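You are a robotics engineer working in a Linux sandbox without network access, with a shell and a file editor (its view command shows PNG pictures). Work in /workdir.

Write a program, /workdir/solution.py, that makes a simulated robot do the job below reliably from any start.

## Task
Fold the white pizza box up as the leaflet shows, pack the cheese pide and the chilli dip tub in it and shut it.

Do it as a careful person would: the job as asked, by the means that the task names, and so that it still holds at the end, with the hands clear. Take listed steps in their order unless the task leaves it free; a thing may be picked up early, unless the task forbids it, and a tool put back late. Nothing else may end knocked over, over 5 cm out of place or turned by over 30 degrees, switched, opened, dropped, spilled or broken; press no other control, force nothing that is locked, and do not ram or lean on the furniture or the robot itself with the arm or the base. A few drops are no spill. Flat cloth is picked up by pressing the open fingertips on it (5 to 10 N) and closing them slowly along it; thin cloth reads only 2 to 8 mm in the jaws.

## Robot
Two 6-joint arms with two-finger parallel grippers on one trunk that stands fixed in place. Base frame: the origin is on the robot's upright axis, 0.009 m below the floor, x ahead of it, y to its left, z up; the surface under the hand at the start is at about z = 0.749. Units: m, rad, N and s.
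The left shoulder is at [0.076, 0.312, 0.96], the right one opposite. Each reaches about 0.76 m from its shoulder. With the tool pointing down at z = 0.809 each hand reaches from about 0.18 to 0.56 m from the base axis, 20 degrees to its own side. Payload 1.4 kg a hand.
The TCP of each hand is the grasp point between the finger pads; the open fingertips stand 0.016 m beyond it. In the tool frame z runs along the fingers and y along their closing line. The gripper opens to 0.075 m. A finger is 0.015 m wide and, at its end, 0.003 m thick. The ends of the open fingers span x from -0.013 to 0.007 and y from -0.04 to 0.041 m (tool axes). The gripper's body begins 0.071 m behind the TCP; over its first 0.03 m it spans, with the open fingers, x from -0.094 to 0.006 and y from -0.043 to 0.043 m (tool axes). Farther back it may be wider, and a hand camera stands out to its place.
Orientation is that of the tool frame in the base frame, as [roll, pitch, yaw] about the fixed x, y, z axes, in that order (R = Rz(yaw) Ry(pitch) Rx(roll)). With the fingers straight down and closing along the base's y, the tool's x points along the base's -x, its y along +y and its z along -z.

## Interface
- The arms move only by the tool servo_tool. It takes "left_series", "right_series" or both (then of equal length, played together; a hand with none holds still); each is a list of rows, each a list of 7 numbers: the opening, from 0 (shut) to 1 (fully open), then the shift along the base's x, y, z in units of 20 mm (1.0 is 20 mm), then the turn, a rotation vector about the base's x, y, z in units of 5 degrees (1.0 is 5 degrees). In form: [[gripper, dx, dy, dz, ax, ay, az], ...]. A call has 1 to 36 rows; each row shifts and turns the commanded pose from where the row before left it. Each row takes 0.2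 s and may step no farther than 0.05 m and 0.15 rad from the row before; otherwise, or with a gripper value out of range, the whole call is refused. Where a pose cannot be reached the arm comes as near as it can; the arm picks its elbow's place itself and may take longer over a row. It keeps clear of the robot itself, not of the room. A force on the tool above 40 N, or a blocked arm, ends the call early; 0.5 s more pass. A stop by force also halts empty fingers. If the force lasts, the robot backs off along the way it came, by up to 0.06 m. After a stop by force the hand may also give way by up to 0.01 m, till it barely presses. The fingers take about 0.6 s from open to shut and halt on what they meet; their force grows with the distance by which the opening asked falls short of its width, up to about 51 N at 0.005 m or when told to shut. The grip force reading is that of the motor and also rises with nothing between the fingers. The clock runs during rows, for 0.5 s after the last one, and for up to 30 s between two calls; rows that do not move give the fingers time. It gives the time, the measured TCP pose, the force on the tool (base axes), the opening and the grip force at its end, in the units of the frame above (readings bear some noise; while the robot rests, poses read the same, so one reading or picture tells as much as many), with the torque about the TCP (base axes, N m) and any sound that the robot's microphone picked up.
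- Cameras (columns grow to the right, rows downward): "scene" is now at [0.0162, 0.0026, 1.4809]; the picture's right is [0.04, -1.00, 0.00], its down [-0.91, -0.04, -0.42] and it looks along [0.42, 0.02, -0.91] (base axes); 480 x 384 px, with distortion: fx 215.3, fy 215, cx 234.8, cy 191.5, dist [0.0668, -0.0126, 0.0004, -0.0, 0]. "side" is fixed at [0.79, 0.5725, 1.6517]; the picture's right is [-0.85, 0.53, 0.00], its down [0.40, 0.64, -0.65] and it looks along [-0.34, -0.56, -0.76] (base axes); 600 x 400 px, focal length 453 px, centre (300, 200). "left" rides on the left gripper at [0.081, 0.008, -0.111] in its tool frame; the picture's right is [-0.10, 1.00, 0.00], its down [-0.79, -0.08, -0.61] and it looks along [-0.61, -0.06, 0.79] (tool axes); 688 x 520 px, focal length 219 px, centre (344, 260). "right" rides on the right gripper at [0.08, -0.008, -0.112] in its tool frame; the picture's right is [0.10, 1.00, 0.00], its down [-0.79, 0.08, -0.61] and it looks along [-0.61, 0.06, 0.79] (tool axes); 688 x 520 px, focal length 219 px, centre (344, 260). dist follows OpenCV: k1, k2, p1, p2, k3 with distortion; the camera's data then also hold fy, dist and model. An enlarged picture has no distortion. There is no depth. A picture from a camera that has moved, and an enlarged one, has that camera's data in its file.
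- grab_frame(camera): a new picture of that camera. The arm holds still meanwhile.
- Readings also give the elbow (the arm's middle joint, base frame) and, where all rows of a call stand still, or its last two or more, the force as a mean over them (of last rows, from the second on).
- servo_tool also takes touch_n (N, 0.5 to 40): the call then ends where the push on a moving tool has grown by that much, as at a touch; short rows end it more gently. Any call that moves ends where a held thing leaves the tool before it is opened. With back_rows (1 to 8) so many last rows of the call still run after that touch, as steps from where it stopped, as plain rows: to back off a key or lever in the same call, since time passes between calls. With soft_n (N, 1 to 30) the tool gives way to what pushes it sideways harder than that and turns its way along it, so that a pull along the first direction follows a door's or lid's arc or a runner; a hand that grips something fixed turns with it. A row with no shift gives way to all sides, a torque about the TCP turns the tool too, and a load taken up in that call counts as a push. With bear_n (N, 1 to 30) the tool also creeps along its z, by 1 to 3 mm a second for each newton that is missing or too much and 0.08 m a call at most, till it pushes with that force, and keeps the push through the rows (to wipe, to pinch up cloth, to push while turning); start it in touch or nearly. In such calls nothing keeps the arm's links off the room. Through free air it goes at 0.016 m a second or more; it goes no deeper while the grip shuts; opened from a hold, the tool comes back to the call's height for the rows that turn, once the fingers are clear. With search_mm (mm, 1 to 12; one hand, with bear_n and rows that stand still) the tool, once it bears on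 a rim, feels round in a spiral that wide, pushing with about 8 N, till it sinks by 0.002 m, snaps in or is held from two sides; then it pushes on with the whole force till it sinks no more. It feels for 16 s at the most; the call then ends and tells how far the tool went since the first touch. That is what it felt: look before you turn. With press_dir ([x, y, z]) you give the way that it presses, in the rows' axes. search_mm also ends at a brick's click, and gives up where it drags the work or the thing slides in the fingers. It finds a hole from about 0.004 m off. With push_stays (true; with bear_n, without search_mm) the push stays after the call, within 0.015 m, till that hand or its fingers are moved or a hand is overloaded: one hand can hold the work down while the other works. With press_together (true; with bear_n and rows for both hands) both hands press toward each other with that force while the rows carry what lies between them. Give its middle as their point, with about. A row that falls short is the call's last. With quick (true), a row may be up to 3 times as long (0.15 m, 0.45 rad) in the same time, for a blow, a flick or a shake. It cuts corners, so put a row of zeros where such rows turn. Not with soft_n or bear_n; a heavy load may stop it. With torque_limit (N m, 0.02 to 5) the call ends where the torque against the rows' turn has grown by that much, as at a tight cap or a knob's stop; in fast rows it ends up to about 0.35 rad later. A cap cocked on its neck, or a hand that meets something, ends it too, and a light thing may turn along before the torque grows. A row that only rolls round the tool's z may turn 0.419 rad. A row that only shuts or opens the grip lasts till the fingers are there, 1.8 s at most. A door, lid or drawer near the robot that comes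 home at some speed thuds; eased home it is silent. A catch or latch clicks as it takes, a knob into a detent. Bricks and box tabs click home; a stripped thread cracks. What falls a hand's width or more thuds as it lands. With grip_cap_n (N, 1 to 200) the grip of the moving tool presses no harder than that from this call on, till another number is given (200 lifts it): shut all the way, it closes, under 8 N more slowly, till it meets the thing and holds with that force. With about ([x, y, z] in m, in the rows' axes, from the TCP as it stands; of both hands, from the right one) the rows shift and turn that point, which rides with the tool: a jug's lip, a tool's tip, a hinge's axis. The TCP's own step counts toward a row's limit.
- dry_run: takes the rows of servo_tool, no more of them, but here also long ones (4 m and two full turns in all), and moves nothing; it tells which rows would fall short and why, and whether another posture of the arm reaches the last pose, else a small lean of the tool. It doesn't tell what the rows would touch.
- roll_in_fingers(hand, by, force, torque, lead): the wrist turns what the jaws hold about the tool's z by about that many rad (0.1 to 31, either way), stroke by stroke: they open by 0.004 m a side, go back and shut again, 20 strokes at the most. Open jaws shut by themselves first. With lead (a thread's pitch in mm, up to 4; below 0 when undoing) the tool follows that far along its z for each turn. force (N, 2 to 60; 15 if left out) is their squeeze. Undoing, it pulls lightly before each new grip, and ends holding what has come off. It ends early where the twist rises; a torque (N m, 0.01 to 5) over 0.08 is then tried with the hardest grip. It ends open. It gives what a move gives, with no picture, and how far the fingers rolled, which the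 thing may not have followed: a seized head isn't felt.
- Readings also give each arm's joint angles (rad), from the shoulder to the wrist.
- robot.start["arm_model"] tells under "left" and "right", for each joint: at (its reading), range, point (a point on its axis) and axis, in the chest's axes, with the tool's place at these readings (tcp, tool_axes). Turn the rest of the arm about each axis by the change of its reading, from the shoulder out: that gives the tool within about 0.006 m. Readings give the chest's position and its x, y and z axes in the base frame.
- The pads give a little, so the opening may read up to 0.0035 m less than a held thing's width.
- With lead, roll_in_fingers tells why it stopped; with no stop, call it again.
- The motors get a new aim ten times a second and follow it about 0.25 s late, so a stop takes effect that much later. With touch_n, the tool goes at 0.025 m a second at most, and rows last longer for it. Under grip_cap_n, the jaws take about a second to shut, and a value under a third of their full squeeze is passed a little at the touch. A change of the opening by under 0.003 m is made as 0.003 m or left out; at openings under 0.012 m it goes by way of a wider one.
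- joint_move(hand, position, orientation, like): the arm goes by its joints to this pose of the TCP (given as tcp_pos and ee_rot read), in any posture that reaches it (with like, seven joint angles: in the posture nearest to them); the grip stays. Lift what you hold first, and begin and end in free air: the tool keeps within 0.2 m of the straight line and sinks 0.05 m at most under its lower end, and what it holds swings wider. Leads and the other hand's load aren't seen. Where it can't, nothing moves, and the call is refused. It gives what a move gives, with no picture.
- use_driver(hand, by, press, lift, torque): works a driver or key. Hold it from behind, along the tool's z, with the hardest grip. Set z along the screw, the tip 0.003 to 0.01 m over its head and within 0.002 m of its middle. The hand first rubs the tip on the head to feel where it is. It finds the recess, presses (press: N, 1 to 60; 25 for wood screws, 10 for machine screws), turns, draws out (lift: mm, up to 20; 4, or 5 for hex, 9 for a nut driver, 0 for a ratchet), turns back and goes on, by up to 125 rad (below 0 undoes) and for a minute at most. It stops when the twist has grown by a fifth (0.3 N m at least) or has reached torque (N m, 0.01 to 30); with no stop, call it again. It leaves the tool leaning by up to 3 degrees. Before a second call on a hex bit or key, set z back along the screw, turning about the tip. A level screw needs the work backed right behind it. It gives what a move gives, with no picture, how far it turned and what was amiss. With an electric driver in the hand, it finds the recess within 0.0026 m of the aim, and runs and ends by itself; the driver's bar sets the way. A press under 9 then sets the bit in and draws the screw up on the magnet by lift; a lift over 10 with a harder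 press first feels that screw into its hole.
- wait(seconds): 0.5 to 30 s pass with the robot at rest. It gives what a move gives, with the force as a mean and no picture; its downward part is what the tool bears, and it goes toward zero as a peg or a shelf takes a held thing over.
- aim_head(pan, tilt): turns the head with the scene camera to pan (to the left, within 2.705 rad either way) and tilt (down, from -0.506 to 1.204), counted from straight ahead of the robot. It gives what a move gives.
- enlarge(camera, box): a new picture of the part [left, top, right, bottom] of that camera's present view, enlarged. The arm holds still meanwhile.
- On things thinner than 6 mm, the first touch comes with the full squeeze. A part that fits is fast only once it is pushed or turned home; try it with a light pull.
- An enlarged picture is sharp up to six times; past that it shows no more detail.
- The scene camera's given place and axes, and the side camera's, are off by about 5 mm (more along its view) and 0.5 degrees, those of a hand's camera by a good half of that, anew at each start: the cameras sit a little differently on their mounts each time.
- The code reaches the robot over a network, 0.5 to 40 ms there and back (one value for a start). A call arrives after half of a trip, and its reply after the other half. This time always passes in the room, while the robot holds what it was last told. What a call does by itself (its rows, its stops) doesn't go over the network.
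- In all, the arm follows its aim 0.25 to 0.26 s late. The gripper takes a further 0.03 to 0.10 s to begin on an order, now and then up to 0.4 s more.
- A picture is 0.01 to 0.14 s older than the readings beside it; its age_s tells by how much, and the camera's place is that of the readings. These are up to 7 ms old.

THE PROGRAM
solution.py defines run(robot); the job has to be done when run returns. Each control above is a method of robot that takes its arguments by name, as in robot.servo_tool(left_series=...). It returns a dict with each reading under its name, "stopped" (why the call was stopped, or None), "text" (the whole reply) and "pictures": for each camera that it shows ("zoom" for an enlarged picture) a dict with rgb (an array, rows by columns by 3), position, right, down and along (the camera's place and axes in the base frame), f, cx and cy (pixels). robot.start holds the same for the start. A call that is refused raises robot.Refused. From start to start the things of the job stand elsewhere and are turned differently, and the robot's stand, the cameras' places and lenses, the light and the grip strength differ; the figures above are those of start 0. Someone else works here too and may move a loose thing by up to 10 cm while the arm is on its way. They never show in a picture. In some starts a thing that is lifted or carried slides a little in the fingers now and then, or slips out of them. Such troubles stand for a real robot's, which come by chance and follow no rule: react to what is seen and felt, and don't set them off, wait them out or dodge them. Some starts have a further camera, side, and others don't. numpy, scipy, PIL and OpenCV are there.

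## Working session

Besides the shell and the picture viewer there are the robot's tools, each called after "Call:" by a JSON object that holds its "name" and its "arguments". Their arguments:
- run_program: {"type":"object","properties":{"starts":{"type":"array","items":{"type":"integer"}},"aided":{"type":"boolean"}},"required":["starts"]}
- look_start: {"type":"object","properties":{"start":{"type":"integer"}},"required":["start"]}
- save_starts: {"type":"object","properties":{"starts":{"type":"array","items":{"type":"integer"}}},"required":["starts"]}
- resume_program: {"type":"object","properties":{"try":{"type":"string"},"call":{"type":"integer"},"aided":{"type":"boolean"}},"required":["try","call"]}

Start 0 reads:
time_s: 0.0
left_tcp_pos: [0.2521, 0.4798, 0.9589]
left_ee_rot: [3.129, -0.004, -3.14]
left_ft_force: [0.5, 0.2, 1.5]
left_wrist_torque: [-0.03, 0.0, 0.01]
left_finger_gap: 0.0749
left_finger_force: 0.1
left_joint angles: [-0.644, 0.093, 0.0, 1.813, 1.23, 1.583, -0.644]
left_elbow: [0.096, 0.3271, 1.2229]
right_tcp_pos: [0.3234, -0.0795, 0.9591]
right_ee_rot: [3.136, -0.005, -3.138]
right_ft_force: [-0.5, -0.2, 0.2]
right_wrist_torque: [-0.03, -0.02, -0.01]
right_finger_gap: 0.0749
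right_finger_force: 0.1
right_joint angles: [0.62, 0.415, 0.0, 1.405, 1.323, 1.564, 0.616]
right_elbow: [0.163, -0.227, 1.2019]
chest position: [0.0002, -0.0001, 0.96]
chest axes: [[1.0, 0.0, 0.0], [0.0, 1.0, 0.0], [0.0, 0.0, 1.0]]
head pan, tilt: [0.042, 1.134]
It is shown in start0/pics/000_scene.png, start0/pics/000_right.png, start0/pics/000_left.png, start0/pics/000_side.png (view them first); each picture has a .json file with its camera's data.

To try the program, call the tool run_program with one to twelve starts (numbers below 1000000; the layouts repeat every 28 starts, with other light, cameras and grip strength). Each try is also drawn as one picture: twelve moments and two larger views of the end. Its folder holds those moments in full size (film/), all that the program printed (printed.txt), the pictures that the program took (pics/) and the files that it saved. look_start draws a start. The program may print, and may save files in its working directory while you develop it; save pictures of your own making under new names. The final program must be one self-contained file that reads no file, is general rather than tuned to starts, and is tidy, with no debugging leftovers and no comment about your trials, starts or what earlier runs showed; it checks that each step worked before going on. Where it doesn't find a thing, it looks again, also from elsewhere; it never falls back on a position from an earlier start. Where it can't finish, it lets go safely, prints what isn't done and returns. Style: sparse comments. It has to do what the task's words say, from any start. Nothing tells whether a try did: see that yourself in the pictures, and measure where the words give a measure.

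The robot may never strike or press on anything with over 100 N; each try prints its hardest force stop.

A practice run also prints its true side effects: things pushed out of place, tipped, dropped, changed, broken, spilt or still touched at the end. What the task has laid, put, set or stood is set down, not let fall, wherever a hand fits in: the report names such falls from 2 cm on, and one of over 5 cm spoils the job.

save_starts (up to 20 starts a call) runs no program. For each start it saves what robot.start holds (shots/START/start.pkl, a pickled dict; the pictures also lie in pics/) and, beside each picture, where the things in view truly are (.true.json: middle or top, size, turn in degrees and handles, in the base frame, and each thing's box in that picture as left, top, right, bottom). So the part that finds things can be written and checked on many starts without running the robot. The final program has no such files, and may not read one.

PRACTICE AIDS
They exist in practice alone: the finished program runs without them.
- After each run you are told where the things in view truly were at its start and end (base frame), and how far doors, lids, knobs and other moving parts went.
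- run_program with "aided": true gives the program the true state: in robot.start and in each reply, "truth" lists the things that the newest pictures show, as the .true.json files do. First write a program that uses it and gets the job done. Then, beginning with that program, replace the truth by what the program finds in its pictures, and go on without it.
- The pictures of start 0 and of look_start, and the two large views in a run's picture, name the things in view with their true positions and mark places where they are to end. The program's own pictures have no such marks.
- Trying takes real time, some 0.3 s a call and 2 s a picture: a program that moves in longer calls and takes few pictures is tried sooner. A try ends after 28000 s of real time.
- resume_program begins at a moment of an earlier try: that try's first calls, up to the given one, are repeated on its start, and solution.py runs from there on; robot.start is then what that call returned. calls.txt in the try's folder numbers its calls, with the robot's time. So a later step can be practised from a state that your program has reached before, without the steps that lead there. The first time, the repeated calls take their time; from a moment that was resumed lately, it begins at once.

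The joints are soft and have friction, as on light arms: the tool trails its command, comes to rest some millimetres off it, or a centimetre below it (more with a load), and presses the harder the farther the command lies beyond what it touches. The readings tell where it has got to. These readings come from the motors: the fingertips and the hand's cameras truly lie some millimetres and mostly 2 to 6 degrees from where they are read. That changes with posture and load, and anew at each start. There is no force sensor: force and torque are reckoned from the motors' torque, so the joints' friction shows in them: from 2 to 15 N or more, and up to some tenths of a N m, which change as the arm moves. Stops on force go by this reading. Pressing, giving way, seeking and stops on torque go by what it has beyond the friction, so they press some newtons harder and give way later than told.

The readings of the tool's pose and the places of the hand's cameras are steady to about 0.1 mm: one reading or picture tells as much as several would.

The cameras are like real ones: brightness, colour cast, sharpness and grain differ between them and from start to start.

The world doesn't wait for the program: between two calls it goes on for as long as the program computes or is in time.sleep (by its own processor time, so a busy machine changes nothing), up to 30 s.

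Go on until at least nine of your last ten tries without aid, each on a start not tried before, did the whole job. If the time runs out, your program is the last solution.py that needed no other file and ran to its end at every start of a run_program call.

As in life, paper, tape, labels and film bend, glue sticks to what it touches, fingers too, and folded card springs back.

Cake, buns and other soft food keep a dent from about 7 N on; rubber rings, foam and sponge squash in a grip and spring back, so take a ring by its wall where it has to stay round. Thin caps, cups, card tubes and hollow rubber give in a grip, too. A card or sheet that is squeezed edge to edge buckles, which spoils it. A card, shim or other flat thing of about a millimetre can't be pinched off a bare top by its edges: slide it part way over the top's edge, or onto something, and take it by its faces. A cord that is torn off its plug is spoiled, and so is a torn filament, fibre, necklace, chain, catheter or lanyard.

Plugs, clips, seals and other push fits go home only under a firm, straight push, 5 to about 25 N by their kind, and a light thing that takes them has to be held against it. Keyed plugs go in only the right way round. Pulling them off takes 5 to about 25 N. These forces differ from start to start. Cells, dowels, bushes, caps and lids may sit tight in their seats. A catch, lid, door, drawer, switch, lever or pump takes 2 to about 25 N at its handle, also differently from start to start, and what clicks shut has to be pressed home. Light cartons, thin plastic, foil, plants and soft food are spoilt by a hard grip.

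```bash
cd /workdir; ls -laR . | head -50; cat start0/pics/*.json; nproc; free -g
```

```text
.:
total 16
drwxr-xr-x  4 agent agent 4096 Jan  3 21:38 .
drwxr-xr-x 22 root  root  4096 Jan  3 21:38 ..
drwxr-xr-x  2 agent agent 4096 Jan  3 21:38 pics
drwxr-xr-x  3 agent agent 4096 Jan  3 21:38 start0

./pics:
total 8
drwxr-xr-x 2 agent agent 4096 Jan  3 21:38 .
drwxr-xr-x 4 agent agent 4096 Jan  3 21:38 ..

./start0:
total 12
drwxr-xr-x 3 agent agent 4096 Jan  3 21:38 .
drwxr-xr-x 4 agent agent 4096 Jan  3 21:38 ..
drwxr-xr-x 2 agent agent 4096 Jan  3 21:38 pics

./start0/pics:
total 1612
drwxr-xr-x 2 agent agent   4096 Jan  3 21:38 .
drwxr-xr-x 3 agent agent   4096 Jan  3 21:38 ..
-rw-r--r-- 1 agent agent    197 Jan  1  1970 000_left.json
-rw-r--r-- 1 agent agent 455673 Jan  1  1970 000_left.png
-rw-r--r-- 1 agent agent    199 Jan  1  1970 000_right.json
-rw-r--r-- 1 agent agent 483232 Jan  1  1970 000_right.png
-rw-r--r-- 1 agent agent    273 Jan  1  1970 000_scene.json
-rw-r--r-- 1 agent agent 324285 Jan  1  1970 000_scene.png
-rw-r--r-- 1 agent agent    196 Jan  1  1970 000_side.json
-rw-r--r-- 1 agent agent 356214 Jan  1  1970 000_side.png
{"position": [0.1727, 0.4858, 1.0702], "right": [0.096, 0.9953, 0.0134], "down": [0.7884, -0.0842, 0.6093], "along": [0.6076, -0.048, -0.7928], "f": 218.9, "cx": 344.0, "cy": 260.0, "age_s": 0.034}{"position": [0.2428, -0.0884, 1.0699], "right": [-0.1014, 0.9949, 0.0067], "down": [0.7893, 0.0764, 0.6093], "along": [0.6056, 0.0671, -0.7929], "f": 218.9, "cx": 344.0, "cy": 260.0, "age_s": 0.023}{"position": [0.0162, 0.0026, 1.4809], "right": [0.0423, -0.9991, 0.0], "down": [-0.9053, -0.0383, -0.423], "along": [0.4226, 0.0179, -0.9061], "f": 215.3, "cx": 234.8, "cy": 191.5, "fy": 215.0, "dist": [0.0668, -0.0126, 0.0004, -0.0, 0], "model":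 "radial", "age_s": 0.019}{"position": [0.79, 0.5725, 1.6517], "right": [-0.8502, 0.5265, 0.0], "down": [0.3981, 0.6428, -0.6545], "along": [-0.3446, -0.5564, -0.7561], "f": 453.1, "cx": 300.0, "cy": 200.0, "age_s": 0.121}2
               total        used        free      shared  buff/cache   available
Mem:               3           0           3           0           0           3
Swap:              0           0           0
```

View /workdir/start0/pics/000_scene.png

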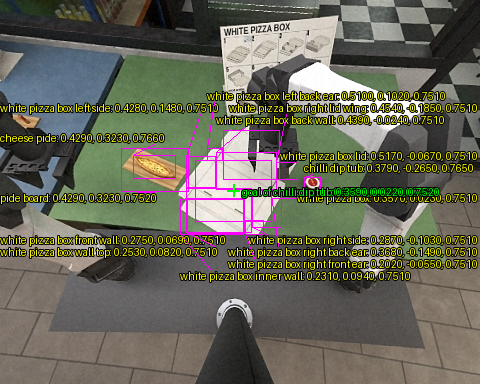

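View /workdir/start0/pics/000_side.png

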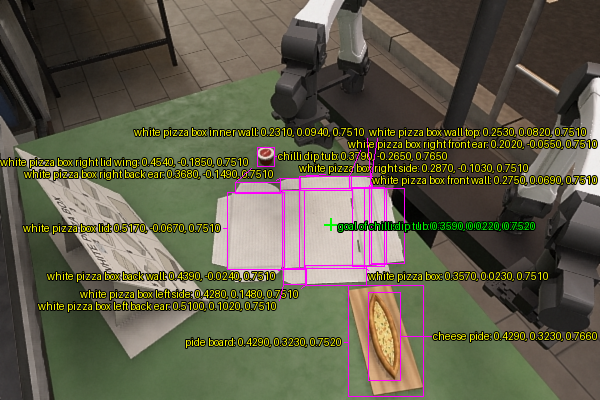

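View /workdir/start0/pics/000_right.png

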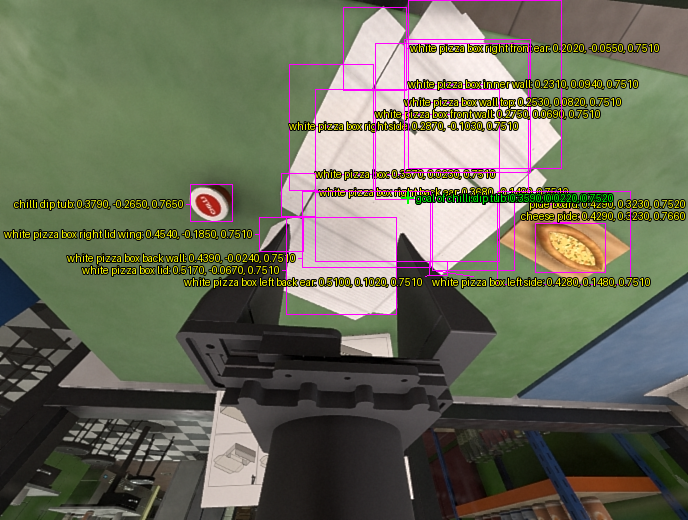

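View /workdir/start0/pics/000_left.png

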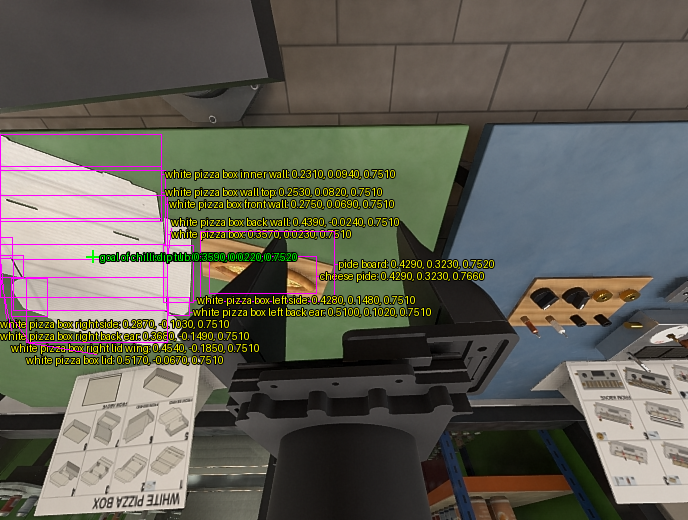

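Call:
{"name": "save_starts", "arguments": {"starts": [0,1,2,3,4,5,6,7,8,9,10,11,12,13]}}

```text
shots/0: start.pkl, pics/000_scene.true.json, pics/000_right.true.json, pics/000_left.true.json, pics/000_side.true.json
shots/1: start.pkl, pics/000_scene.true.json, pics/000_right.true.json, pics/000_left.true.json, pics/000_side.true.json
shots/2: start.pkl, pics/000_scene.true.json, pics/000_right.true.json, pics/000_left.true.json, pics/000_side.true.json
shots/3: start.pkl, pics/000_scene.true.json, pics/000_right.true.json, pics/000_left.true.json, pics/000_side.true.json
shots/4: start.pkl, pics/000_scene.true.json, pics/000_right.true.json, pics/000_left.true.json, pics/000_side.true.json
shots/5: start.pkl, pics/000_scene.true.json, pics/000_right.true.json, pics/000_left.true.json, pics/000_side.true.json
shots/6: start.pkl, pics/000_scene.true.json, pics/000_right.true.json, pics/000_left.true.json, pics/000_side.true.json
shots/7: start.pkl, pics/000_scene.true.json, pics/000_right.true.json, pics/000_left.true.json, pics/000_side.true.json
shots/8: start.pkl, pics/000_scene.true.json, pics/000_right.true.json, pics/000_left.true.json, pics/000_side.true.json
shots/9: start.pkl, pics/000_scene.true.json, pics/000_right.true.json, pics/000_left.true.json, pics/000_side.true.json
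shots/10: start.pkl, pics/000_scene.true.json, pics/000_right.true.json, pics/000_left.true.json, pics/000_side.true.json
shots/11: start.pkl, pics/000_scene.true.json, pics/000_right.true.json, pics/000_left.true.json, pics/000_side.true.json
shots/12: start.pkl, pics/000_scene.true.json, pics/000_right.true.json, pics/000_left.true.json, pics/000_side.true.json
shots/13: start.pkl, pics/000_scene.true.json, pics/000_right.true.json, pics/000_left.true.json, pics/000_side.true.json
```

Call:
{"name": "save_starts", "arguments": {"starts": [14,15,16,17,18,19,20,21,22,23,24,25,26,27]}}

```text
shots/14: start.pkl, pics/000_scene.true.json, pics/000_right.true.json, pics/000_left.true.json, pics/000_side.true.json
shots/15: start.pkl, pics/000_scene.true.json, pics/000_right.true.json, pics/000_left.true.json, pics/000_side.true.json
shots/16: start.pkl, pics/000_scene.true.json, pics/000_right.true.json, pics/000_left.true.json, pics/000_side.true.json
shots/17: start.pkl, pics/000_scene.true.json, pics/000_right.true.json, pics/000_left.true.json, pics/000_side.true.json
shots/18: start.pkl, pics/000_scene.true.json, pics/000_right.true.json, pics/000_left.true.json, pics/000_side.true.json
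shots/19: start.pkl, pics/000_scene.true.json, pics/000_right.true.json, pics/000_left.true.json, pics/000_side.true.json
shots/20: start.pkl, pics/000_scene.true.json, pics/000_right.true.json, pics/000_left.true.json, pics/000_side.true.json
shots/21: start.pkl, pics/000_scene.true.json, pics/000_right.true.json, pics/000_left.true.json, pics/000_side.true.json
shots/22: start.pkl, pics/000_scene.true.json, pics/000_right.true.json, pics/000_left.true.json, pics/000_side.true.json
shots/23: start.pkl, pics/000_scene.true.json, pics/000_right.true.json, pics/000_left.true.json, pics/000_side.true.json
shots/24: start.pkl, pics/000_scene.true.json, pics/000_right.true.json, pics/000_left.true.json, pics/000_side.true.json
shots/25: start.pkl, pics/000_scene.true.json, pics/000_right.true.json, pics/000_left.true.json, pics/000_side.true.json
shots/26: start.pkl, pics/000_scene.true.json, pics/000_right.true.json, pics/000_left.true.json, pics/000_side.true.json
shots/27: start.pkl, pics/000_scene.true.json, pics/000_right.true.json, pics/000_left.true.json, pics/000_side.true.json
```

```bash
cd /workdir; ls shots/0 shots/0/pics; cat shots/0/pics/000_scene.true.json | python3 -m json.tool | tr -d ' \n' | sed 's/},/},\n/g'; python3 -c "
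import pickle
s=pickle.load(open('shots/0/start.pkl','rb'))
for k,v in s.items():
    if k!='pictures': print(k,':',v)
for k,v in s['pictures'].items(): print(k,{a:(b if a!='rgb' else b.shape) for a,b in v.items()})
"
```

```text
shots/0:
pics
start.pkl

shots/0/pics:
000_left.json
000_left.png
000_left.true.json
000_right.json
000_right.png
000_right.true.json
000_scene.json
000_scene.png
000_scene.true.json
000_side.json
000_side.png
000_side.true.json
{"time_s":0.0,"things":[{"name":"whitepizzabox","centre":[0.357,0.023,0.751],"size":[0.243,0.143,0.003],"yaw":-119.0,"tilt":0,"foot_top_z":[0.749,0.752],"box":[195,160,271,221]},
{"name":"cheesepide","centre":[0.429,0.323,0.766],"size":[0.19,0.054,0.022],"yaw":-116.0,"tilt":0,"foot_top_z":[0.755,0.777],"box":[133,155,175,178]},
{"name":"whitepizzaboxinside","top":[0.359,0.022,0.752],"size":[0.216,0.106],"yaw":-119.0},
{"name":"chillidiptub","centre":[0.379,-0.265,0.765],"size":[0.049,0.049,0.032],"yaw":-159.0,"tilt":0,"foot_top_z":[0.749,0.781],"box":[304,177,320,191]},
{"name":"whitepizzaboxrightside","centre":[0.287,-0.103,0.751],"moves":"turns","axis":[-0.87,0.49,0.0],"pivot":[0.298,-0.083,0.751],"now":0.0,"shut_open":[90.0,0.0],"box":[252,190,281,227]},
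{"name":"whitepizzaboxrightbackear","centre":[0.368,-0.149,0.751],"handles":[[0.387,-0.154,0.751]],"moves":"turns","axis":[-0.49,-0.87,0.0],"pivot":[0.346,-0.137,0.751],"now":0.0,"shut_open":[90.0,0.0],"box":[271,179,285,195]},
{"name":"whitepizzaboxrightfrontear","centre":[0.202,-0.055,0.751],"handles":[[0.185,-0.041,0.751]],"moves":"turns","axis":[0.49,0.87,0.0],"pivot":[0.227,-0.07,0.751],"now":-0.0,"shut_open":[90.0,0.0],"box":[245,220,263,234]},
{"name":"whitepizzaboxbackwall","centre":[0.439,-0.024,0.751],"moves":"turns","axis":[-0.49,-0.87,0.0],"pivot":[0.42,-0.012,0.751],"now":-0.0,"shut_open":[90.0,0.0],"box":[216,152,276,189]},
{"name":"whitepizzaboxfrontwall","centre":[0.275,0.069,0.751],"moves":"turns","axis":[0.49,0.87,0.0],"pivot":[0.295,0.058,0.751],"now":-0.0,"shut_open":[90.0,0.0],"box":[186,188,251,232]},
{"name":"whitepizzaboxrightlidwing","centre":[0.454,-0.185,0.751],"handles":[[0.457,-0.201,0.751]],"moves":"turns","axis":[-0.87,0.49,0.0],"pivot":[0.46,-0.169,0.751],"now":0.0,"shut_open":[90.0,0.0],"box":[276,162,297,179]},
{"name":"whitepizzaboxwalltop","centre":[0.253,0.082,0.751],"moves":"turns","axis":[0.49,0.87,0.0],"pivot":[0.256,0.08,0.751],"now":-0.0,"shut_open":[90.0,0.0],"box":[187,198,244,233]},
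{"name":"whitepizzaboxlid","centre":[0.517,-0.067,0.751],"moves":"turns","axis":[-0.49,-0.87,0.0],"pivot":[0.459,-0.035,0.751],"now":-0.0,"shut_open":[90.0,0.0],"box":[223,130,279,179]},
{"name":"whitepizzaboxinnerwall","centre":[0.231,0.094,0.751],"handles":[[0.218,0.101,0.751]],"moves":"turns","axis":[0.49,0.87,0.0],"pivot":[0.25,0.083,0.751],"now":-0.0,"shut_open":[90.0,0.0],"box":[180,199,243,234]},
{"name":"pideboard","centre":[0.429,0.323,0.752],"size":[0.1,0.23,0.006],"yaw":156.0,"tilt":0,"foot_top_z":[0.749,0.755],"box":[121,148,188,191]},
{"name":"whitepizzaboxleftside","centre":[0.428,0.148,0.751],"moves":"turns","axis":[0.87,-0.49,0.0],"pivot":[0.417,0.129,0.751],"now":0.0,"shut_open":[90.0,0.0],"box":[186,156,215,187]},
{"name":"whitepizzaboxleftbackear","centre":[0.51,0.102,0.751],"handles":[[0.522,0.085,0.751]],"moves":"turns","axis":[-0.49,-0.87,0.0],"pivot":[0.488,0.115,0.751],"now":0.0,"shut_open":[90.0,0.0],"box":[207,148,222,160]}]}stopped : None
text : time_s: 0.0
left_tcp_pos: [0.2521, 0.4798, 0.9589]
left_ee_rot: [3.129, -0.004, -3.14]
left_ft_force: [0.5, 0.2, 1.5]
left_wrist_torque: [-0.03, 0.0, 0.01]
left_finger_gap: 0.0749
left_finger_force: 0.1
left_joint angles: [-0.644, 0.093, 0.0, 1.813, 1.23, 1.583, -0.644]
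left_elbow: [0.096, 0.3271, 1.2229]
right_tcp_pos: [0.3234, -0.0795, 0.9591]
right_ee_rot: [3.136, -0.005, -3.138]
right_ft_force: [-0.5, -0.2, 0.2]
right_wrist_torque: [-0.03, -0.02, -0.01]
right_finger_gap: 0.0749
right_finger_force: 0.1
right_joint angles: [0.62, 0.415, 0.0, 1.405, 1.323, 1.564, 0.616]
right_elbow: [0.163, -0.227, 1.2019]
chest position: [0.0002, -0.0001, 0.96]
chest axes: [[1.0, 0.0, 0.0], [0.0, 1.0, 0.0], [0.0, 0.0, 1.0]]
head pan, tilt: [0.042, 1.134]
time_s : 0.0
left_tcp_pos : [0.2521, 0.4798, 0.9589]
left_ee_rot : [3.129, -0.004, -3.14]
left_ft_force : [0.5, 0.2, 1.5]
left_wrist_torque : [-0.03, 0.0, 0.01]
left_finger_gap : 0.0749
left_finger_force : 0.1
left_joint angles : [-0.644, 0.093, 0.0, 1.813, 1.23, 1.583, -0.644]
left_elbow : [0.096, 0.3271, 1.2229]
right_tcp_pos : [0.3234, -0.0795, 0.9591]
right_ee_rot : [3.136, -0.005, -3.138]
right_ft_force : [-0.5, -0.2, 0.2]
right_wrist_torque : [-0.03, -0.02, -0.01]
right_finger_gap : 0.0749
right_finger_force : 0.1
right_joint angles : [0.62, 0.415, 0.0, 1.405, 1.323, 1.564, 0.616]
right_elbow : [0.163, -0.227, 1.2019]
chest position : [0.0002, -0.0001, 0.96]
chest axes : [[1.0, 0.0, 0.0], [0.0, 1.0, 0.0], [0.0, 0.0, 1.0]]
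head pan, tilt : [0.042, 1.134]
arm_model : {'left': {'at': [-0.64472, 0.09285, 0.0, 1.8127, 1.23133, 1.58232, -0.64315], 'range': [[-2.58309, 3.01942], [-1.53589, 2.05949], [0.0, 0.0], [0.03491, 3.05433], [-1.53589, 1.53589], [0.03491, 3.10669], [-2.05949, 2.05949]], 'point': [[0.06, 0.3, -0.0409], [0.076, 0.312, 0.0], [0.076, 0.312, 0.0], [0.0956, 0.3267, 0.2629], [0.2963, 0.4776, 0.239], [0.3281, 0.5016, 0.1652], [0.2964, 0.4783, 0.1297]], 'axis': [[0.0, 0.0, -1.0], [-0.6009, 0.7993, 0.0], [0.0, 0.0, 0.0], [-0.6009, 0.7993, 0.0], [-0.6009, 0.7993, 0.0], [0.7993, 0.6009, 0.0047], [0.0031, -0.012, 0.9999]], 'slides': [False, False, False, False, False, False, False], 'tcp': [0.252, 0.4798, -0.0011], 'tool_axes': [[-1.0, -0.0015, 0.0031], [-0.0014, 0.9999, 0.012], [-0.0031, 0.012, -0.9999]]}, 'right': {'at': [0.61994, 0.41486, 0.0, 1.40551, 1.32261, 1.56416, 0.6161], 'range': [[-2.58309, 3.01942], [-1.53589, 2.05949], [0.0, 0.0], [0.03491, 3.05433], [-1.53589, 1.53589], [0.03491, 3.10669], [-2.05949, 2.05949]], 'point': [[0.06, -0.3, -0.0409], [0.0763, -0.2884, 0.0], [0.0763, -0.2884, 0.0], [0.1629, -0.2265, 0.2416], [0.3682, -0.08, 0.2392], [0.4002, -0.0571, 0.1652], [0.3679, -0.0799, 0.1299]], 'axis': [[0.0, 0.0, 1.0], [-0.581, 0.8139, 0.0], [0.0, 0.0, 0.0], [-0.581, 0.8139, 0.0], [-0.581, 0.8139, 0.0], [-0.8139, -0.581, 0.0014], [-0.005, 0.0047, -1.0]], 'slides': [False, False, False, False, False, False, False], 'tcp': [0.3233, -0.0795, -0.0009], 'tool_axes': [[-1.0, -0.0038, 0.005], [-0.0037, 1.0, 0.0047], [-0.005, 0.0047, -1.0]]}}
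scene {'position': array([0.0162, 0.0026, 1.4809]), 'right': array([ 0.0423, -0.9991,  0.    ]), 'down': array([-0.9053, -0.0383, -0.423 ]), 'along': array([ 0.4226,  0.0179, -0.9061]), 'f': 215.3, 'cx': 234.8, 'cy': 191.5, 'fy': 215.0, 'dist': array([ 0.0668, -0.0126,  0.0004, -0.    ,  0.    ]), 'model': 'radial', 'age_s': 0.019, 'rgb': (384, 480, 3)}
right {'position': array([ 0.2428, -0.0884,  1.0699]), 'right': array([-0.1014,  0.9949,  0.0067]), 'down': array([0.7893, 0.0764, 0.6093]), 'along': array([ 0.6056,  0.0671, -0.7929]), 'f': 218.9, 'cx': 344.0, 'cy': 260.0, 'age_s': 0.023, 'rgb': (520, 688, 3)}
left {'position': array([0.1727, 0.4858, 1.0702]), 'right': array([0.096 , 0.9953, 0.0134]), 'down': array([ 0.7884, -0.0842,  0.6093]), 'along': array([ 0.6076, -0.048 , -0.7928]), 'f': 218.9, 'cx': 344.0, 'cy': 260.0, 'age_s': 0.034, 'rgb': (520, 688, 3)}
side {'position': array([0.79  , 0.5725, 1.6517]), 'right': array([-0.8502,  0.5265,  0.    ]), 'down': array([ 0.3981,  0.6428, -0.6545]), 'along': array([-0.3446, -0.5564, -0.7561]), 'f': 453.1, 'cx': 300.0, 'cy': 200.0, 'age_s': 0.121, 'rgb': (400, 600, 3)}
```

```bash
cd /workdir; mkdir -p tools; cat > tools/survey.py <<'E'
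import json,glob,pickle,numpy as np
for s in range(28):
    T={}
    for f in glob.glob(f'shots/{s}/pics/*.true.json'):
        for t in json.load(open(f))['things']: T[t['name']]=t
    st=pickle.load(open(f'shots/{s}/start.pkl','rb'))
    def g(n): 
        t=T.get(n); 
        return None if t is None else (t['centre'],t.get('size'),t.get('yaw'))
    print(s,'box',g('white pizza box'),'pide',g('cheese pide'),'tub',g('chilli dip tub'))
    if s==0: print(list(T))
    print('    ',st['left_tcp_pos'],st['right_tcp_pos'],st['chest position'],st['head pan, tilt'],list(st['pictures']),[n for n in T if 'white pizza' not in n])
E
python3 tools/survey.py
python3 -c "
import pickle,numpy as np
from PIL import Image
ims=[pickle.load(open(f'shots/{s}/start.pkl','rb'))['pictures']['scene']['rgb'] for s in range(28)]
for k in range(2):
    a=ims[k*12:k*12+12]
    Image.fromarray(np.vstack([np.hstack(a[i*4:i*4+4]) for i in range(3)])).save(f'pics/m{k}.png')
"
```

```text
0 box ([0.357, 0.023, 0.751], [0.243, 0.143, 0.003], -119.0) pide ([0.429, 0.323, 0.766], [0.19, 0.054, 0.022], -116.0) tub ([0.379, -0.265, 0.765], [0.049, 0.049, 0.032], -159.0)
['white pizza box', 'cheese pide', 'white pizza box inside', 'chilli dip tub', 'white pizza box right side', 'white pizza box right back ear', 'white pizza box right front ear', 'white pizza box back wall', 'white pizza box front wall', 'white pizza box right lid wing', 'white pizza box wall top', 'white pizza box lid', 'white pizza box inner wall', 'pide board', 'white pizza box left side', 'white pizza box left back ear']
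     [0.2521, 0.4798, 0.9589] [0.3234, -0.0795, 0.9591] [0.0002, -0.0001, 0.96] [0.042, 1.134] ['scene', 'right', 'left', 'side'] ['cheese pide', 'chilli dip tub', 'pide board']
1 box ([0.426, 0.102, 0.746], [0.243, 0.143, 0.003], -81.0) pide ([0.324, 0.422, 0.762], [0.19, 0.054, 0.022], -149.0) tub ([0.295, -0.131, 0.761], [0.049, 0.049, 0.032], -69.0)
     [0.2469, 0.5961, 0.958] [0.2724, -0.0131, 0.9559] [0.0001, -0.0, 0.9601] [0.337, 1.119] ['scene', 'right', 'left', 'side'] ['cheese pide', 'chilli dip tub', 'pide board']
2 box ([0.384, 0.061, 0.748], [0.243, 0.143, 0.003], -103.0) pide ([0.397, 0.396, 0.764], [0.19, 0.054, 0.022], -73.0) tub ([0.461, -0.186, 0.763], [0.049, 0.049, 0.032], -146.0)
     [0.2275, 0.5013, 0.9874] [0.2687, -0.0485, 0.9575] [-0.0, 0.0001, 0.9599] [0.41, 0.958] ['scene', 'right', 'left', 'side'] ['cheese pide', 'chilli dip tub', 'pide board']
3 box ([0.435, 0.117, 0.739], [0.243, 0.143, 0.003], 86.0) pide ([0.277, 0.417, 0.754], [0.19, 0.054, 0.022], 29.0) tub ([0.423, -0.166, 0.753], [0.049, 0.049, 0.032], 81.0)
     [0.3245, 0.2256, 0.9487] [0.2998, -0.3988, 0.9872] [0.0, -0.0002, 0.9599] [0.429, 1.044] ['scene', 'right', 'left', 'side'] ['cheese pide', 'chilli dip tub', 'pide board']
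4 box ([0.296, 0.021, 0.734], [0.243, 0.143, 0.003], -102.0) pide ([0.548, 0.318, 0.75], [0.19, 0.054, 0.022], -40.0) tub ([0.374, -0.263, 0.749], [0.049, 0.049, 0.032], 135.0)
     [0.313, 0.5438, 0.9459] [0.2731, -0.4521, 1.0017] [0.0, -0.0, 0.96] [0.021, 1.154] ['scene', 'right', 'left', 'side'] ['cheese pide', 'chilli dip tub', 'pide board']
5 box ([0.412, 0.014, 0.735], [0.243, 0.143, 0.003], -125.0) pide ([0.46, 0.404, 0.75], [0.19, 0.054, 0.022], -3.0) tub ([0.312, -0.245, 0.749], [0.049, 0.049, 0.032], -56.0)
     [0.352, 0.1779, 0.9439] [0.261, -0.0774, 0.9866] [-0.0001, 0.0001, 0.9601] [0.11, 1.096] ['scene', 'right', 'left', 'side'] ['cheese pide', 'chilli dip tub', 'pide board']
6 box ([0.371, -0.026, 0.731], [0.243, 0.143, 0.003], -71.0) pide ([0.371, 0.346, 0.747], [0.19, 0.054, 0.022], -53.0) tub ([0.447, -0.265, 0.746], [0.049, 0.049, 0.032], -109.0)
     [0.3628, 0.1586, 0.9426] [0.3292, -0.527, 0.9421] [-0.0, -0.0, 0.9598] [0.045, 1.0] ['scene', 'right', 'left', 'side'] ['cheese pide', 'chilli dip tub', 'pide board']
7 box ([0.397, 0.043, 0.742], [0.243, 0.143, 0.003], -94.0) pide ([0.496, 0.372, 0.757], [0.19, 0.054, 0.022], 45.0) tub ([0.351, -0.216, 0.756], [0.049, 0.049, 0.032], 119.0)
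     [0.3566, 0.17, 0.9509] [0.3234, -0.0788, 0.9502] [-0.0, -0.0, 0.96] [0.264, 1.077] ['scene', 'right', 'left', 'side'] ['cheese pide', 'chilli dip tub', 'pide board']
8 box ([0.443, -0.097, 0.732], [0.243, 0.143, 0.003], -117.0) pide ([0.519, 0.28, 0.747], [0.19, 0.054, 0.022], -8.0) tub ([0.492, -0.304, 0.746], [0.049, 0.049, 0.032], 118.0)
     [0.2812, 0.4342, 0.9972] [0.3433, -0.2473, 0.9423] [0.0001, -0.0001, 0.9599] [-0.026, 1.059] ['scene', 'right', 'left', 'side'] ['cheese pide', 'chilli dip tub', 'pide board']
9 box ([0.49, -0.073, 0.75], [0.243, 0.143, 0.003], 10.0) pide ([0.367, 0.319, 0.766], [0.19, 0.054, 0.022], 179.0) tub ([0.51, -0.362, 0.765], [0.049, 0.049, 0.032], -41.0)
     [0.3146, 0.1103, 0.9614] [0.2435, -0.4863, 0.9606] [-0.0, 0.0, 0.9599] [0.024, 1.054] ['scene', 'right', 'left', 'side'] ['cheese pide', 'chilli dip tub', 'pide board']
10 box ([0.37, 0.034, 0.735], [0.243, 0.143, 0.003], -97.0) pide ([0.373, 0.498, 0.751], [0.19, 0.054, 0.022], 143.0) tub ([0.409, -0.217, 0.75], [0.049, 0.049, 0.032], -159.0)
     [0.2261, 0.5018, 0.9931] [0.27, -0.0407, 0.945] [0.0, -0.0001, 0.96] [0.36, 1.063] ['scene', 'right', 'left', 'side'] ['cheese pide', 'chilli dip tub', 'pide board']
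11 box ([0.381, -0.014, 0.748], [0.243, 0.143, 0.003], -75.0) pide ([0.431, 0.243, 0.764], [0.19, 0.054, 0.022], 15.0) tub ([0.248, -0.238, 0.763], [0.049, 0.049, 0.032], -171.0)
     [0.2639, 0.4598, 1.0124] [0.3025, -0.1414, 0.9847] [0.0, 0.0001, 0.96] [0.183, 1.098] ['scene', 'right', 'left', 'side'] ['cheese pide', 'chilli dip tub', 'pide board']
12 box ([0.321, 0.065, 0.735], [0.243, 0.143, 0.003], -123.0) pide ([0.357, 0.358, 0.75], [0.19, 0.054, 0.022], 1.0) tub ([0.396, -0.276, 0.749], [0.049, 0.049, 0.032], 99.0)
     [0.35, 0.1822, 0.9433] [0.2676, -0.0517, 0.9433] [-0.0001, -0.0001, 0.96] [0.134, 1.117] ['scene', 'right', 'left', 'side'] ['cheese pide', 'chilli dip tub', 'pide board']
13 box ([0.422, 0.026, 0.735], [0.243, 0.143, 0.003], -95.0) pide ([0.441, 0.345, 0.751], [0.19, 0.054, 0.022], 36.0) tub ([0.448, -0.213, 0.75], [0.049, 0.049, 0.032], -39.0)
     [0.3551, 0.167, 0.9443] [0.3227, -0.0824, 0.9438] [0.0001, -0.0002, 0.96] [0.101, 1.012] ['scene', 'right', 'left', 'side'] ['cheese pide', 'chilli dip tub', 'pide board']
14 box ([0.499, 0.091, 0.736], [0.243, 0.143, 0.003], 115.0) pide ([0.468, 0.42, 0.751], [0.19, 0.054, 0.022], -165.0) tub ([0.342, -0.26, 0.75], [0.049, 0.049, 0.032], -60.0)
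     [0.2273, 0.497, 1.0134] [0.3217, -0.0883, 0.9459] [-0.0, 0.0001, 0.9599] [0.058, 1.012] ['scene', 'right', 'left', 'side'] ['cheese pide', 'chilli dip tub', 'pide board']
15 box ([0.379, -0.096, 0.735], [0.243, 0.143, 0.003], -96.0) pide ([0.403, 0.286, 0.751], [0.19, 0.054, 0.022], -130.0) tub ([0.488, -0.338, 0.75], [0.049, 0.049, 0.032], 66.0)
     [0.3177, 0.1006, 0.9462] [0.2871, -0.5677, 0.9467] [0.0001, 0.0003, 0.96] [0.052, 1.201] ['scene', 'right', 'left', 'side'] ['cheese pide', 'chilli dip tub', 'pide board']
16 box ([0.383, 0.071, 0.748], [0.243, 0.143, 0.003], 105.0) pide ([0.424, 0.549, 0.764], [0.19, 0.054, 0.022], -39.0) tub ([0.374, -0.157, 0.763], [0.049, 0.049, 0.032], -125.0)
     [0.312, 0.2436, 0.9988] [0.3024, -0.3977, 0.9557] [0.0001, -0.0, 0.9601] [0.291, 0.939] ['scene', 'right', 'left', 'side'] ['cheese pide', 'chilli dip tub']
17 box ([0.427, -0.083, 0.738], [0.243, 0.143, 0.003], -63.0) pide ([0.558, 0.336, 0.754], [0.19, 0.054, 0.022], -56.0) tub ([0.545, -0.308, 0.753], [0.049, 0.049, 0.032], 168.0)
     [0.2765, 0.4437, 1.0019] [0.2472, -0.4818, 1.0042] [-0.0001, 0.0001, 0.96] [-0.019, 1.148] ['scene', 'right', 'left', 'side'] ['cheese pide', 'chilli dip tub', 'pide board']
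18 box ([0.412, 0.117, 0.732], [0.243, 0.143, 0.003], -95.0) pide ([0.512, 0.446, 0.747], [0.19, 0.054, 0.022], 29.0) tub ([0.343, -0.12, 0.746], [0.049, 0.049, 0.032], 70.0)
     [0.201, 0.5204, 0.9991] [0.3856, -0.4292, 0.9405] [-0.0, -0.0, 0.9599] [0.368, 0.977] ['scene', 'right', 'left', 'side'] ['cheese pide', 'chilli dip tub', 'pide board']
19 box ([0.42, 0.006, 0.742], [0.243, 0.143, 0.003], -110.0) pide ([0.479, 0.305, 0.758], [0.19, 0.054, 0.022], -33.0) tub ([0.444, -0.301, 0.757], [0.049, 0.049, 0.032], -154.0)
     [0.3263, 0.5305, 0.953] [0.3316, -0.5269, 0.9503] [-0.0001, 0.0, 0.9602] [0.115, 1.086] ['scene', 'right', 'left', 'side'] ['cheese pide', 'chilli dip tub', 'pide board']
20 box ([0.525, 0.017, 0.739], [0.243, 0.143, 0.003], 71.0) pide ([0.669, 0.385, 0.754], [0.19, 0.054, 0.022], 71.0) tub ([0.523, -0.296, 0.753], [0.049, 0.049, 0.032], 176.0)
     [0.3157, 0.5399, 0.9498] [0.3175, -0.1003, 0.9761] [0.0001, -0.0, 0.9599] [0.091, 0.983] ['scene', 'right', 'left', 'side'] ['cheese pide', 'chilli dip tub']
21 box ([0.422, -0.096, 0.749], [0.243, 0.143, 0.003], -102.0) pide ([0.508, 0.236, 0.765], [0.19, 0.054, 0.022], 167.0) tub ([0.372, -0.317, 0.764], [0.049, 0.049, 0.032], -107.0)
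     [0.2854, 0.4259, 0.9571] [0.3576, -0.2265, 0.9799] [-0.0001, 0.0002, 0.96] [-0.204, 0.869] ['scene', 'right', 'left', 'side'] ['cheese pide', 'chilli dip tub', 'pide board']
22 box ([0.436, -0.026, 0.741], [0.243, 0.143, 0.003], -110.0) pide ([0.458, 0.376, 0.757], [0.19, 0.054, 0.022], -125.0) tub ([0.398, -0.252, 0.756], [0.049, 0.049, 0.032], -40.0)
     [0.3614, 0.1603, 0.9504] [0.2651, -0.4587, 1.0135] [-0.0001, 0.0, 0.96] [0.206, 1.009] ['scene', 'right', 'left', 'side'] ['cheese pide', 'chilli dip tub', 'pide board']
23 box ([0.399, 0.067, 0.746], [0.243, 0.143, 0.003], -77.0) pide ([0.49, 0.376, 0.762], [0.19, 0.054, 0.022], -150.0) tub ([0.292, -0.165, 0.761], [0.049, 0.049, 0.032], 27.0)
     [0.2768, 0.5761, 0.9557] [0.2671, -0.0576, 0.9569] [0.0001, -0.0001, 0.96] [0.269, 1.141] ['scene', 'right', 'left', 'side'] ['cheese pide', 'chilli dip tub', 'pide board']
24 box ([0.441, 0.001, 0.747], [0.243, 0.143, 0.003], -113.0) pide ([0.455, 0.398, 0.762], [0.19, 0.054, 0.022], 172.0) tub ([0.36, -0.221, 0.761], [0.049, 0.049, 0.032], -122.0)
     [0.355, 0.1738, 0.9571] [0.3052, -0.1356, 0.9565] [-0.0001, -0.0, 0.96] [0.234, 1.065] ['scene', 'right', 'left', 'side'] ['cheese pide', 'chilli dip tub', 'pide board']
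25 box ([0.47, -0.112, 0.747], [0.243, 0.143, 0.003], -96.0) pide ([0.39, 0.215, 0.763], [0.19, 0.054, 0.022], -36.0) tub ([0.371, -0.325, 0.762], [0.049, 0.049, 0.032], -95.0)
     [0.2724, 0.0271, 0.9589] [0.3153, -0.2393, 0.9578] [0.0001, 0.0002, 0.9599] [-0.033, 1.073] ['scene', 'right', 'left', 'side'] ['cheese pide', 'chilli dip tub', 'pide board']
26 box ([0.44, 0.039, 0.743], [0.243, 0.143, 0.003], -67.0) pide ([0.572, 0.343, 0.758], [0.19, 0.054, 0.022], -163.0) tub ([0.458, -0.224, 0.757], [0.049, 0.049, 0.032], 105.0)
     [0.2433, 0.4789, 1.0145] [0.3263, -0.0747, 0.9517] [-0.0001, 0.0001, 0.9601] [0.161, 1.019] ['scene', 'right', 'left', 'side'] ['cheese pide', 'chilli dip tub']
27 box ([0.429, 0.151, 0.734], [0.243, 0.143, 0.003], -81.0) pide ([0.439, 0.486, 0.749], [0.19, 0.054, 0.022], 140.0) tub ([0.401, -0.09, 0.748], [0.049, 0.049, 0.032], -53.0)
     [0.339, 0.3545, 0.9747] [0.3927, -0.4107, 0.9357] [-0.0001, 0.0001, 0.96] [0.424, 1.054] ['scene', 'right', 'left', 'side'] ['cheese pide', 'chilli dip tub', 'pide board']
```

View /workdir/pics/m0.png

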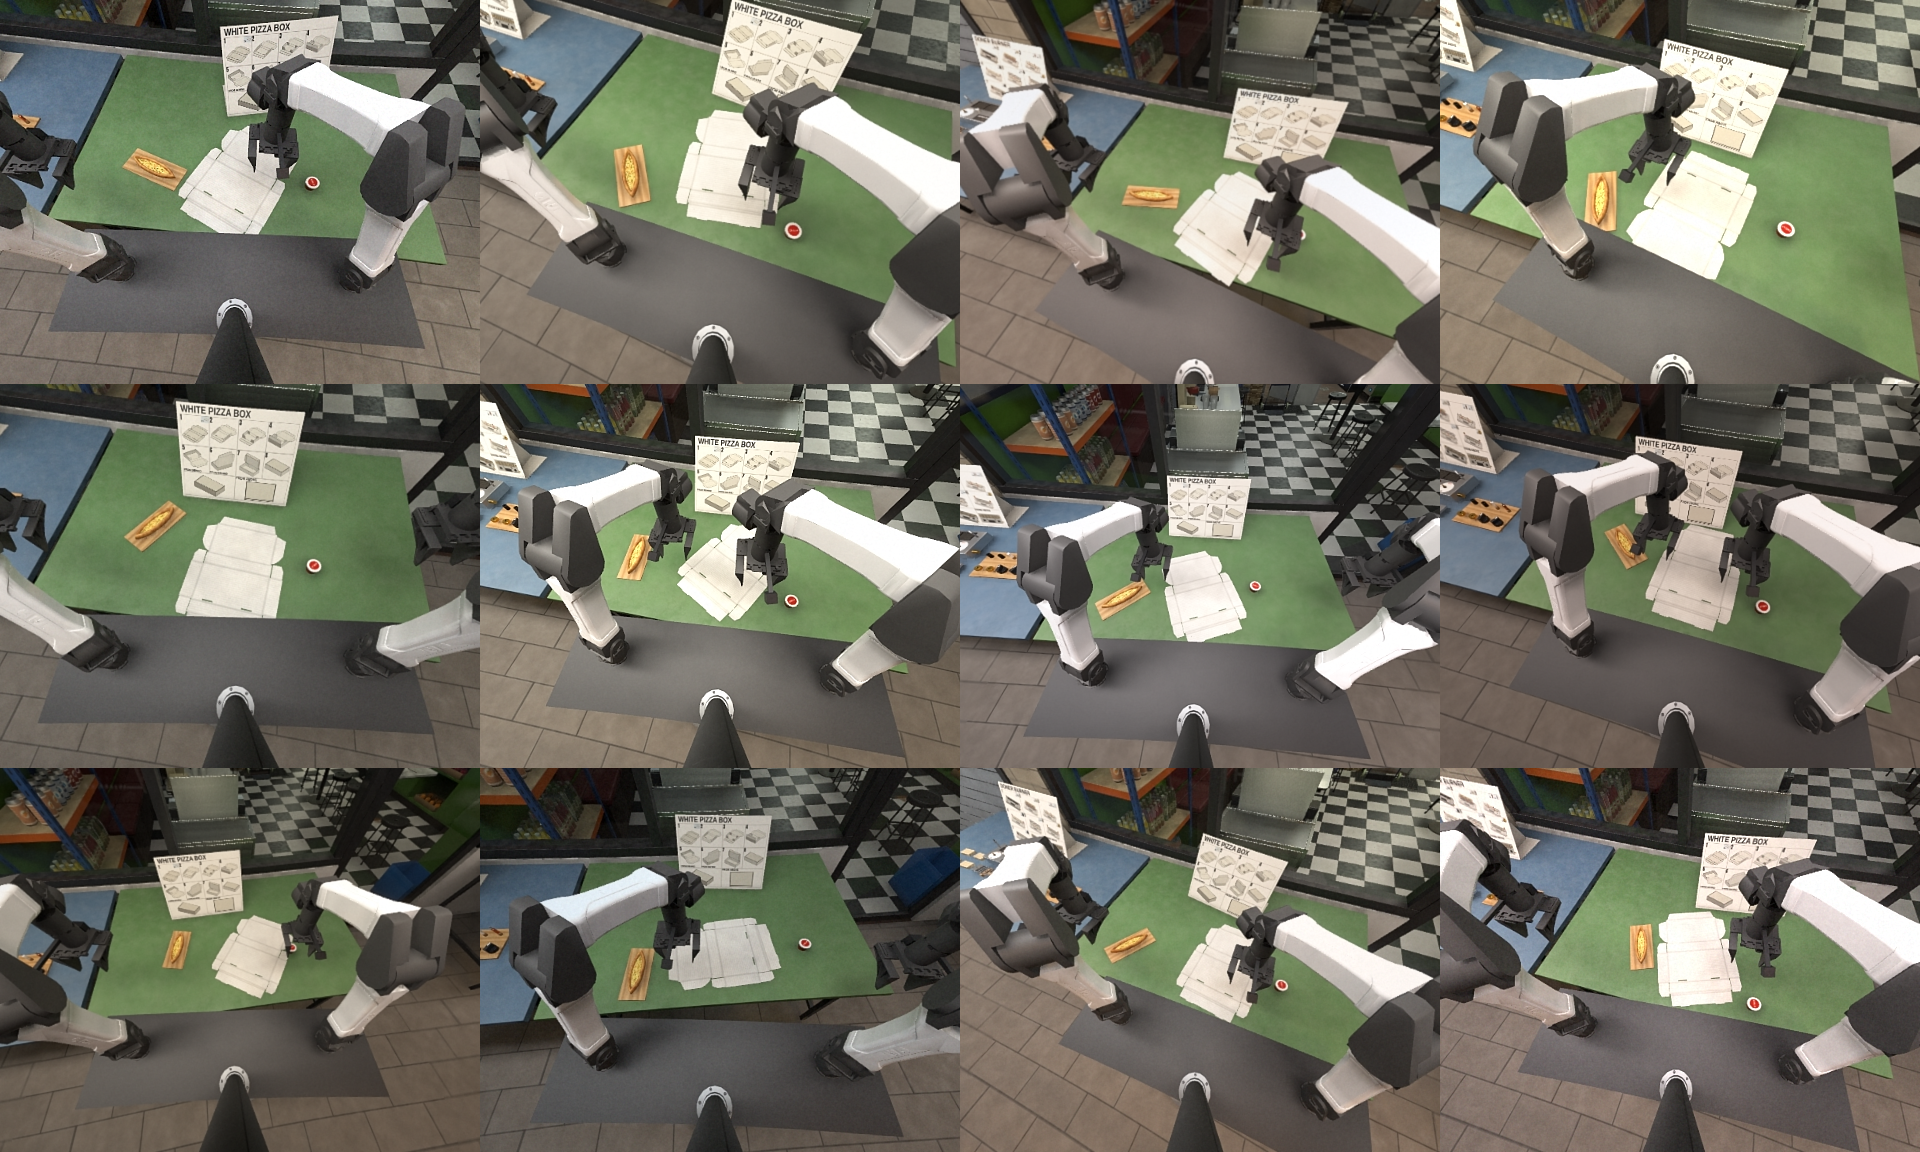

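```bash
cd /workdir; cat > solution.py <<'E'
def run(robot):
    print(robot.start.get('truth'))
    print([a for a in dir(robot) if not a.startswith('_')])
    for b in ([170,10,315,130],[175,35,245,90],[235,38,305,93],[175,70,245,125],[235,70,305,125],[165,125,300,240]):
        r=robot.enlarge(camera='scene',box=b)
        p=r['pictures']['zoom']
        print({a:(v if a!='rgb' else v.shape) for a,v in p.items()}, r['text'])
E
```

```text
(no output)
```

Call:
{"name": "run_program", "arguments": {"starts": [4], "aided": true}}

```text
start 4: the program ran to its end; ended at 0 s after 6 calls; force stops 0; side effects: none; picture: runs/003_start4/film.png
truly, at the start (base frame, m): white pizza box middle [0.296, 0.021, 0.734], turned -102.0 degrees; cheese pide middle [0.548, 0.318, 0.75], turned -40.0 degrees; white pizza box inside top [0.297, 0.02, 0.736], turned -102.0 degrees; chilli dip tub middle [0.374, -0.263, 0.749], turned 135.0 degrees; pide board middle [0.548, 0.318, 0.736], turned -128.0 degrees; white pizza box right back ear middle [0.356, -0.14, 0.734], turned to 0.0 degrees (shut 90.0, open 0.0); white pizza box right side middle [0.265, -0.12, 0.734], turned to 0.0 degrees (shut 90.0, open 0.0); white pizza box left front ear middle [0.232, 0.182, 0.734], turned to 0.0 degrees (shut 90.0, open 0.0); white pizza box left side middle [0.327, 0.161, 0.734], turned to 0.0 degrees (shut 90.0, open 0.0); white pizza box right lid wing middle [0.449, -0.15, 0.734], turned to 0.0 degrees (shut 90.0, open 0.0)
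truly, at the end (base frame, m): white pizza box middle [0.296, 0.021, 0.734], turned -102.0 degrees; cheese pide middle [0.548, 0.318, 0.75], turned -40.0 degrees; white pizza box inside top [0.297, 0.02, 0.736], turned -102.0 degrees; chilli dip tub middle [0.374, -0.263, 0.749], turned 135.0 degrees; pide board middle [0.548, 0.318, 0.736], turned -128.0 degrees; white pizza box right back ear middle [0.356, -0.14, 0.734], turned to 0.0 degrees (shut 90.0, open 0.0); white pizza box right side middle [0.265, -0.12, 0.734], turned to 0.0 degrees (shut 90.0, open 0.0); white pizza box left front ear middle [0.232, 0.182, 0.734], turned to 0.0 degrees (shut 90.0, open 0.0); white pizza box left side middle [0.327, 0.161, 0.734], turned to 0.0 degrees (shut 90.0, open 0.0); white pizza box right lid wing middle [0.449, -0.15, 0.734], turned to 0.0 degrees (shut 90.0, open 0.0)
truly, parts that move: white pizza box right back ear turns from 90 (shut) to 0 (open) degrees: 0 at the start, 0 to 0 on the way, 0 at the end; white pizza box right side turns from 90 (shut) to 0 (open) degrees: 0 at the start, 0 to 0 on the way, 0 at the end; white pizza box left front ear turns from 90 (shut) to 0 (open) degrees: 0 at the start, 0 to 0 on the way, 0 at the end; white pizza box left side turns from 90 (shut) to 0 (open) degrees: 0 at the start, 0 to 0 on the way, 0 at the end; white pizza box right lid wing turns from 90 (shut) to 0 (open) degrees: 0 at the start, 0 to 0 on the way, 0 at the end
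.232, 0.182, 0.734], 'handles': [[0.209, 0.178, 0.734]], 'moves': 'turns', 'axis': [0.22, 0.98, 0.0], 'pivot': [0.261, 0.177, 0.734], 'now': 0.0, 'shut_open': [90.0, 0.0]}, {'name': 'white pizza box left side', 'centre': [0.327, 0.161, 0.734], 'moves': 'turns', 'axis': [0.98, -0.22, 0.0], 'pivot': [0.322, 0.139, 0.734], 'now': 0.0, 'shut_open': [90.0, 0.0]}, {'name': 'white pizza box right lid wing', 'centre': [0.449, -0.15, 0.734], 'handles': [[0.456, -0.164, 0.734]], 'moves': 'turns', 'axis': [-0.98, 0.22, 0.0], 'pivot': [0.45, -0.133, 0.734], 'now': 0.0, 'shut_open': [90.0, 0.0]}]
['Refused', 'start']
{'position': array([1.4800e-02, 1.3000e-03, 1.4796e+00]), 'right': array([ 0.0206, -0.9998,  0.    ]), 'down': array([-0.9138, -0.0188, -0.4058]), 'along': array([ 0.4057,  0.0084, -0.914 ]), 'f': 764.3, 'cx': 214.7, 'cy': 587.3, 'age_s': 0.111, 'rgb': (384, 480, 3)} 3.34 times; it has an f, cx and cy of its own
{'position': array([1.4800e-02, 1.3000e-03, 1.4796e+00]), 'right': array([ 0.0206, -0.9998,  0.    ]), 'down': array([-0.9138, -0.0189, -0.4058]), 'along': array([ 0.4057,  0.0084, -0.914 ]), 'f': 1592.0, 'cx': 409.6, 'cy': 1071.5, 'age_s': 0.121, 'rgb': (384, 480, 3)} 6.96 times; it has an f, cx and cy of its own
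{'position': array([1.4800e-02, 1.3000e-03, 1.4796e+00]), 'right': array([ 0.0207, -0.9998,  0.    ]), 'down': array([-0.9138, -0.0189, -0.4058]), 'along': array([ 0.4057,  0.0084, -0.914 ]), 'f': 1595.6, 'cx': -1.7, 'cy': 1053.2, 'age_s': 0.131, 'rgb': (384, 480, 3)} 6.97 times; it has an f, cx and cy of its own
{'position': array([1.4800e-02, 1.3000e-03, 1.4796e+00]), 'right': array([ 0.0207, -0.9998,  0.    ]), 'down': array([-0.9138, -0.0189, -0.4058]), 'along': array([ 0.4057,  0.0084, -0.914 ]), 'f': 1583.0, 'cx': 410.0, 'cy': 834.4, 'age_s': 0.107, 'rgb': (384, 480, 3)} 6.92 times; it has an f, cx and cy of its own
{'position': array([1.4800e-02, 1.3000e-03, 1.4796e+00]), 'right': array([ 0.0207, -0.9998,  0.    ]), 'down': array([-0.9138, -0.0189, -0.4058]), 'along': array([ 0.4057,  0.0084, -0.914 ]), 'f': 1586.6, 'cx': -1.7, 'cy': 835.3, 'age_s': 0.117, 'rgb': (384, 480, 3)} 6.93 times; it has an f, cx and cy of its own
{'position': array([1.4800e-02, 1.3000e-03, 1.4796e+00]), 'right': array([ 0.0207, -0.9998,  0.    ]), 'down': array([-0.9138, -0.0189, -0.4058]), 'along': array([ 0.4057,  0.0084, -0.914 ]), 'f': 765.8, 'cx': 247.4, 'cy': 221.7, 'age_s': 0.127, 'rgb': (384, 480, 3)} 3.35 times; it has an f, cx and cy of its own
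```

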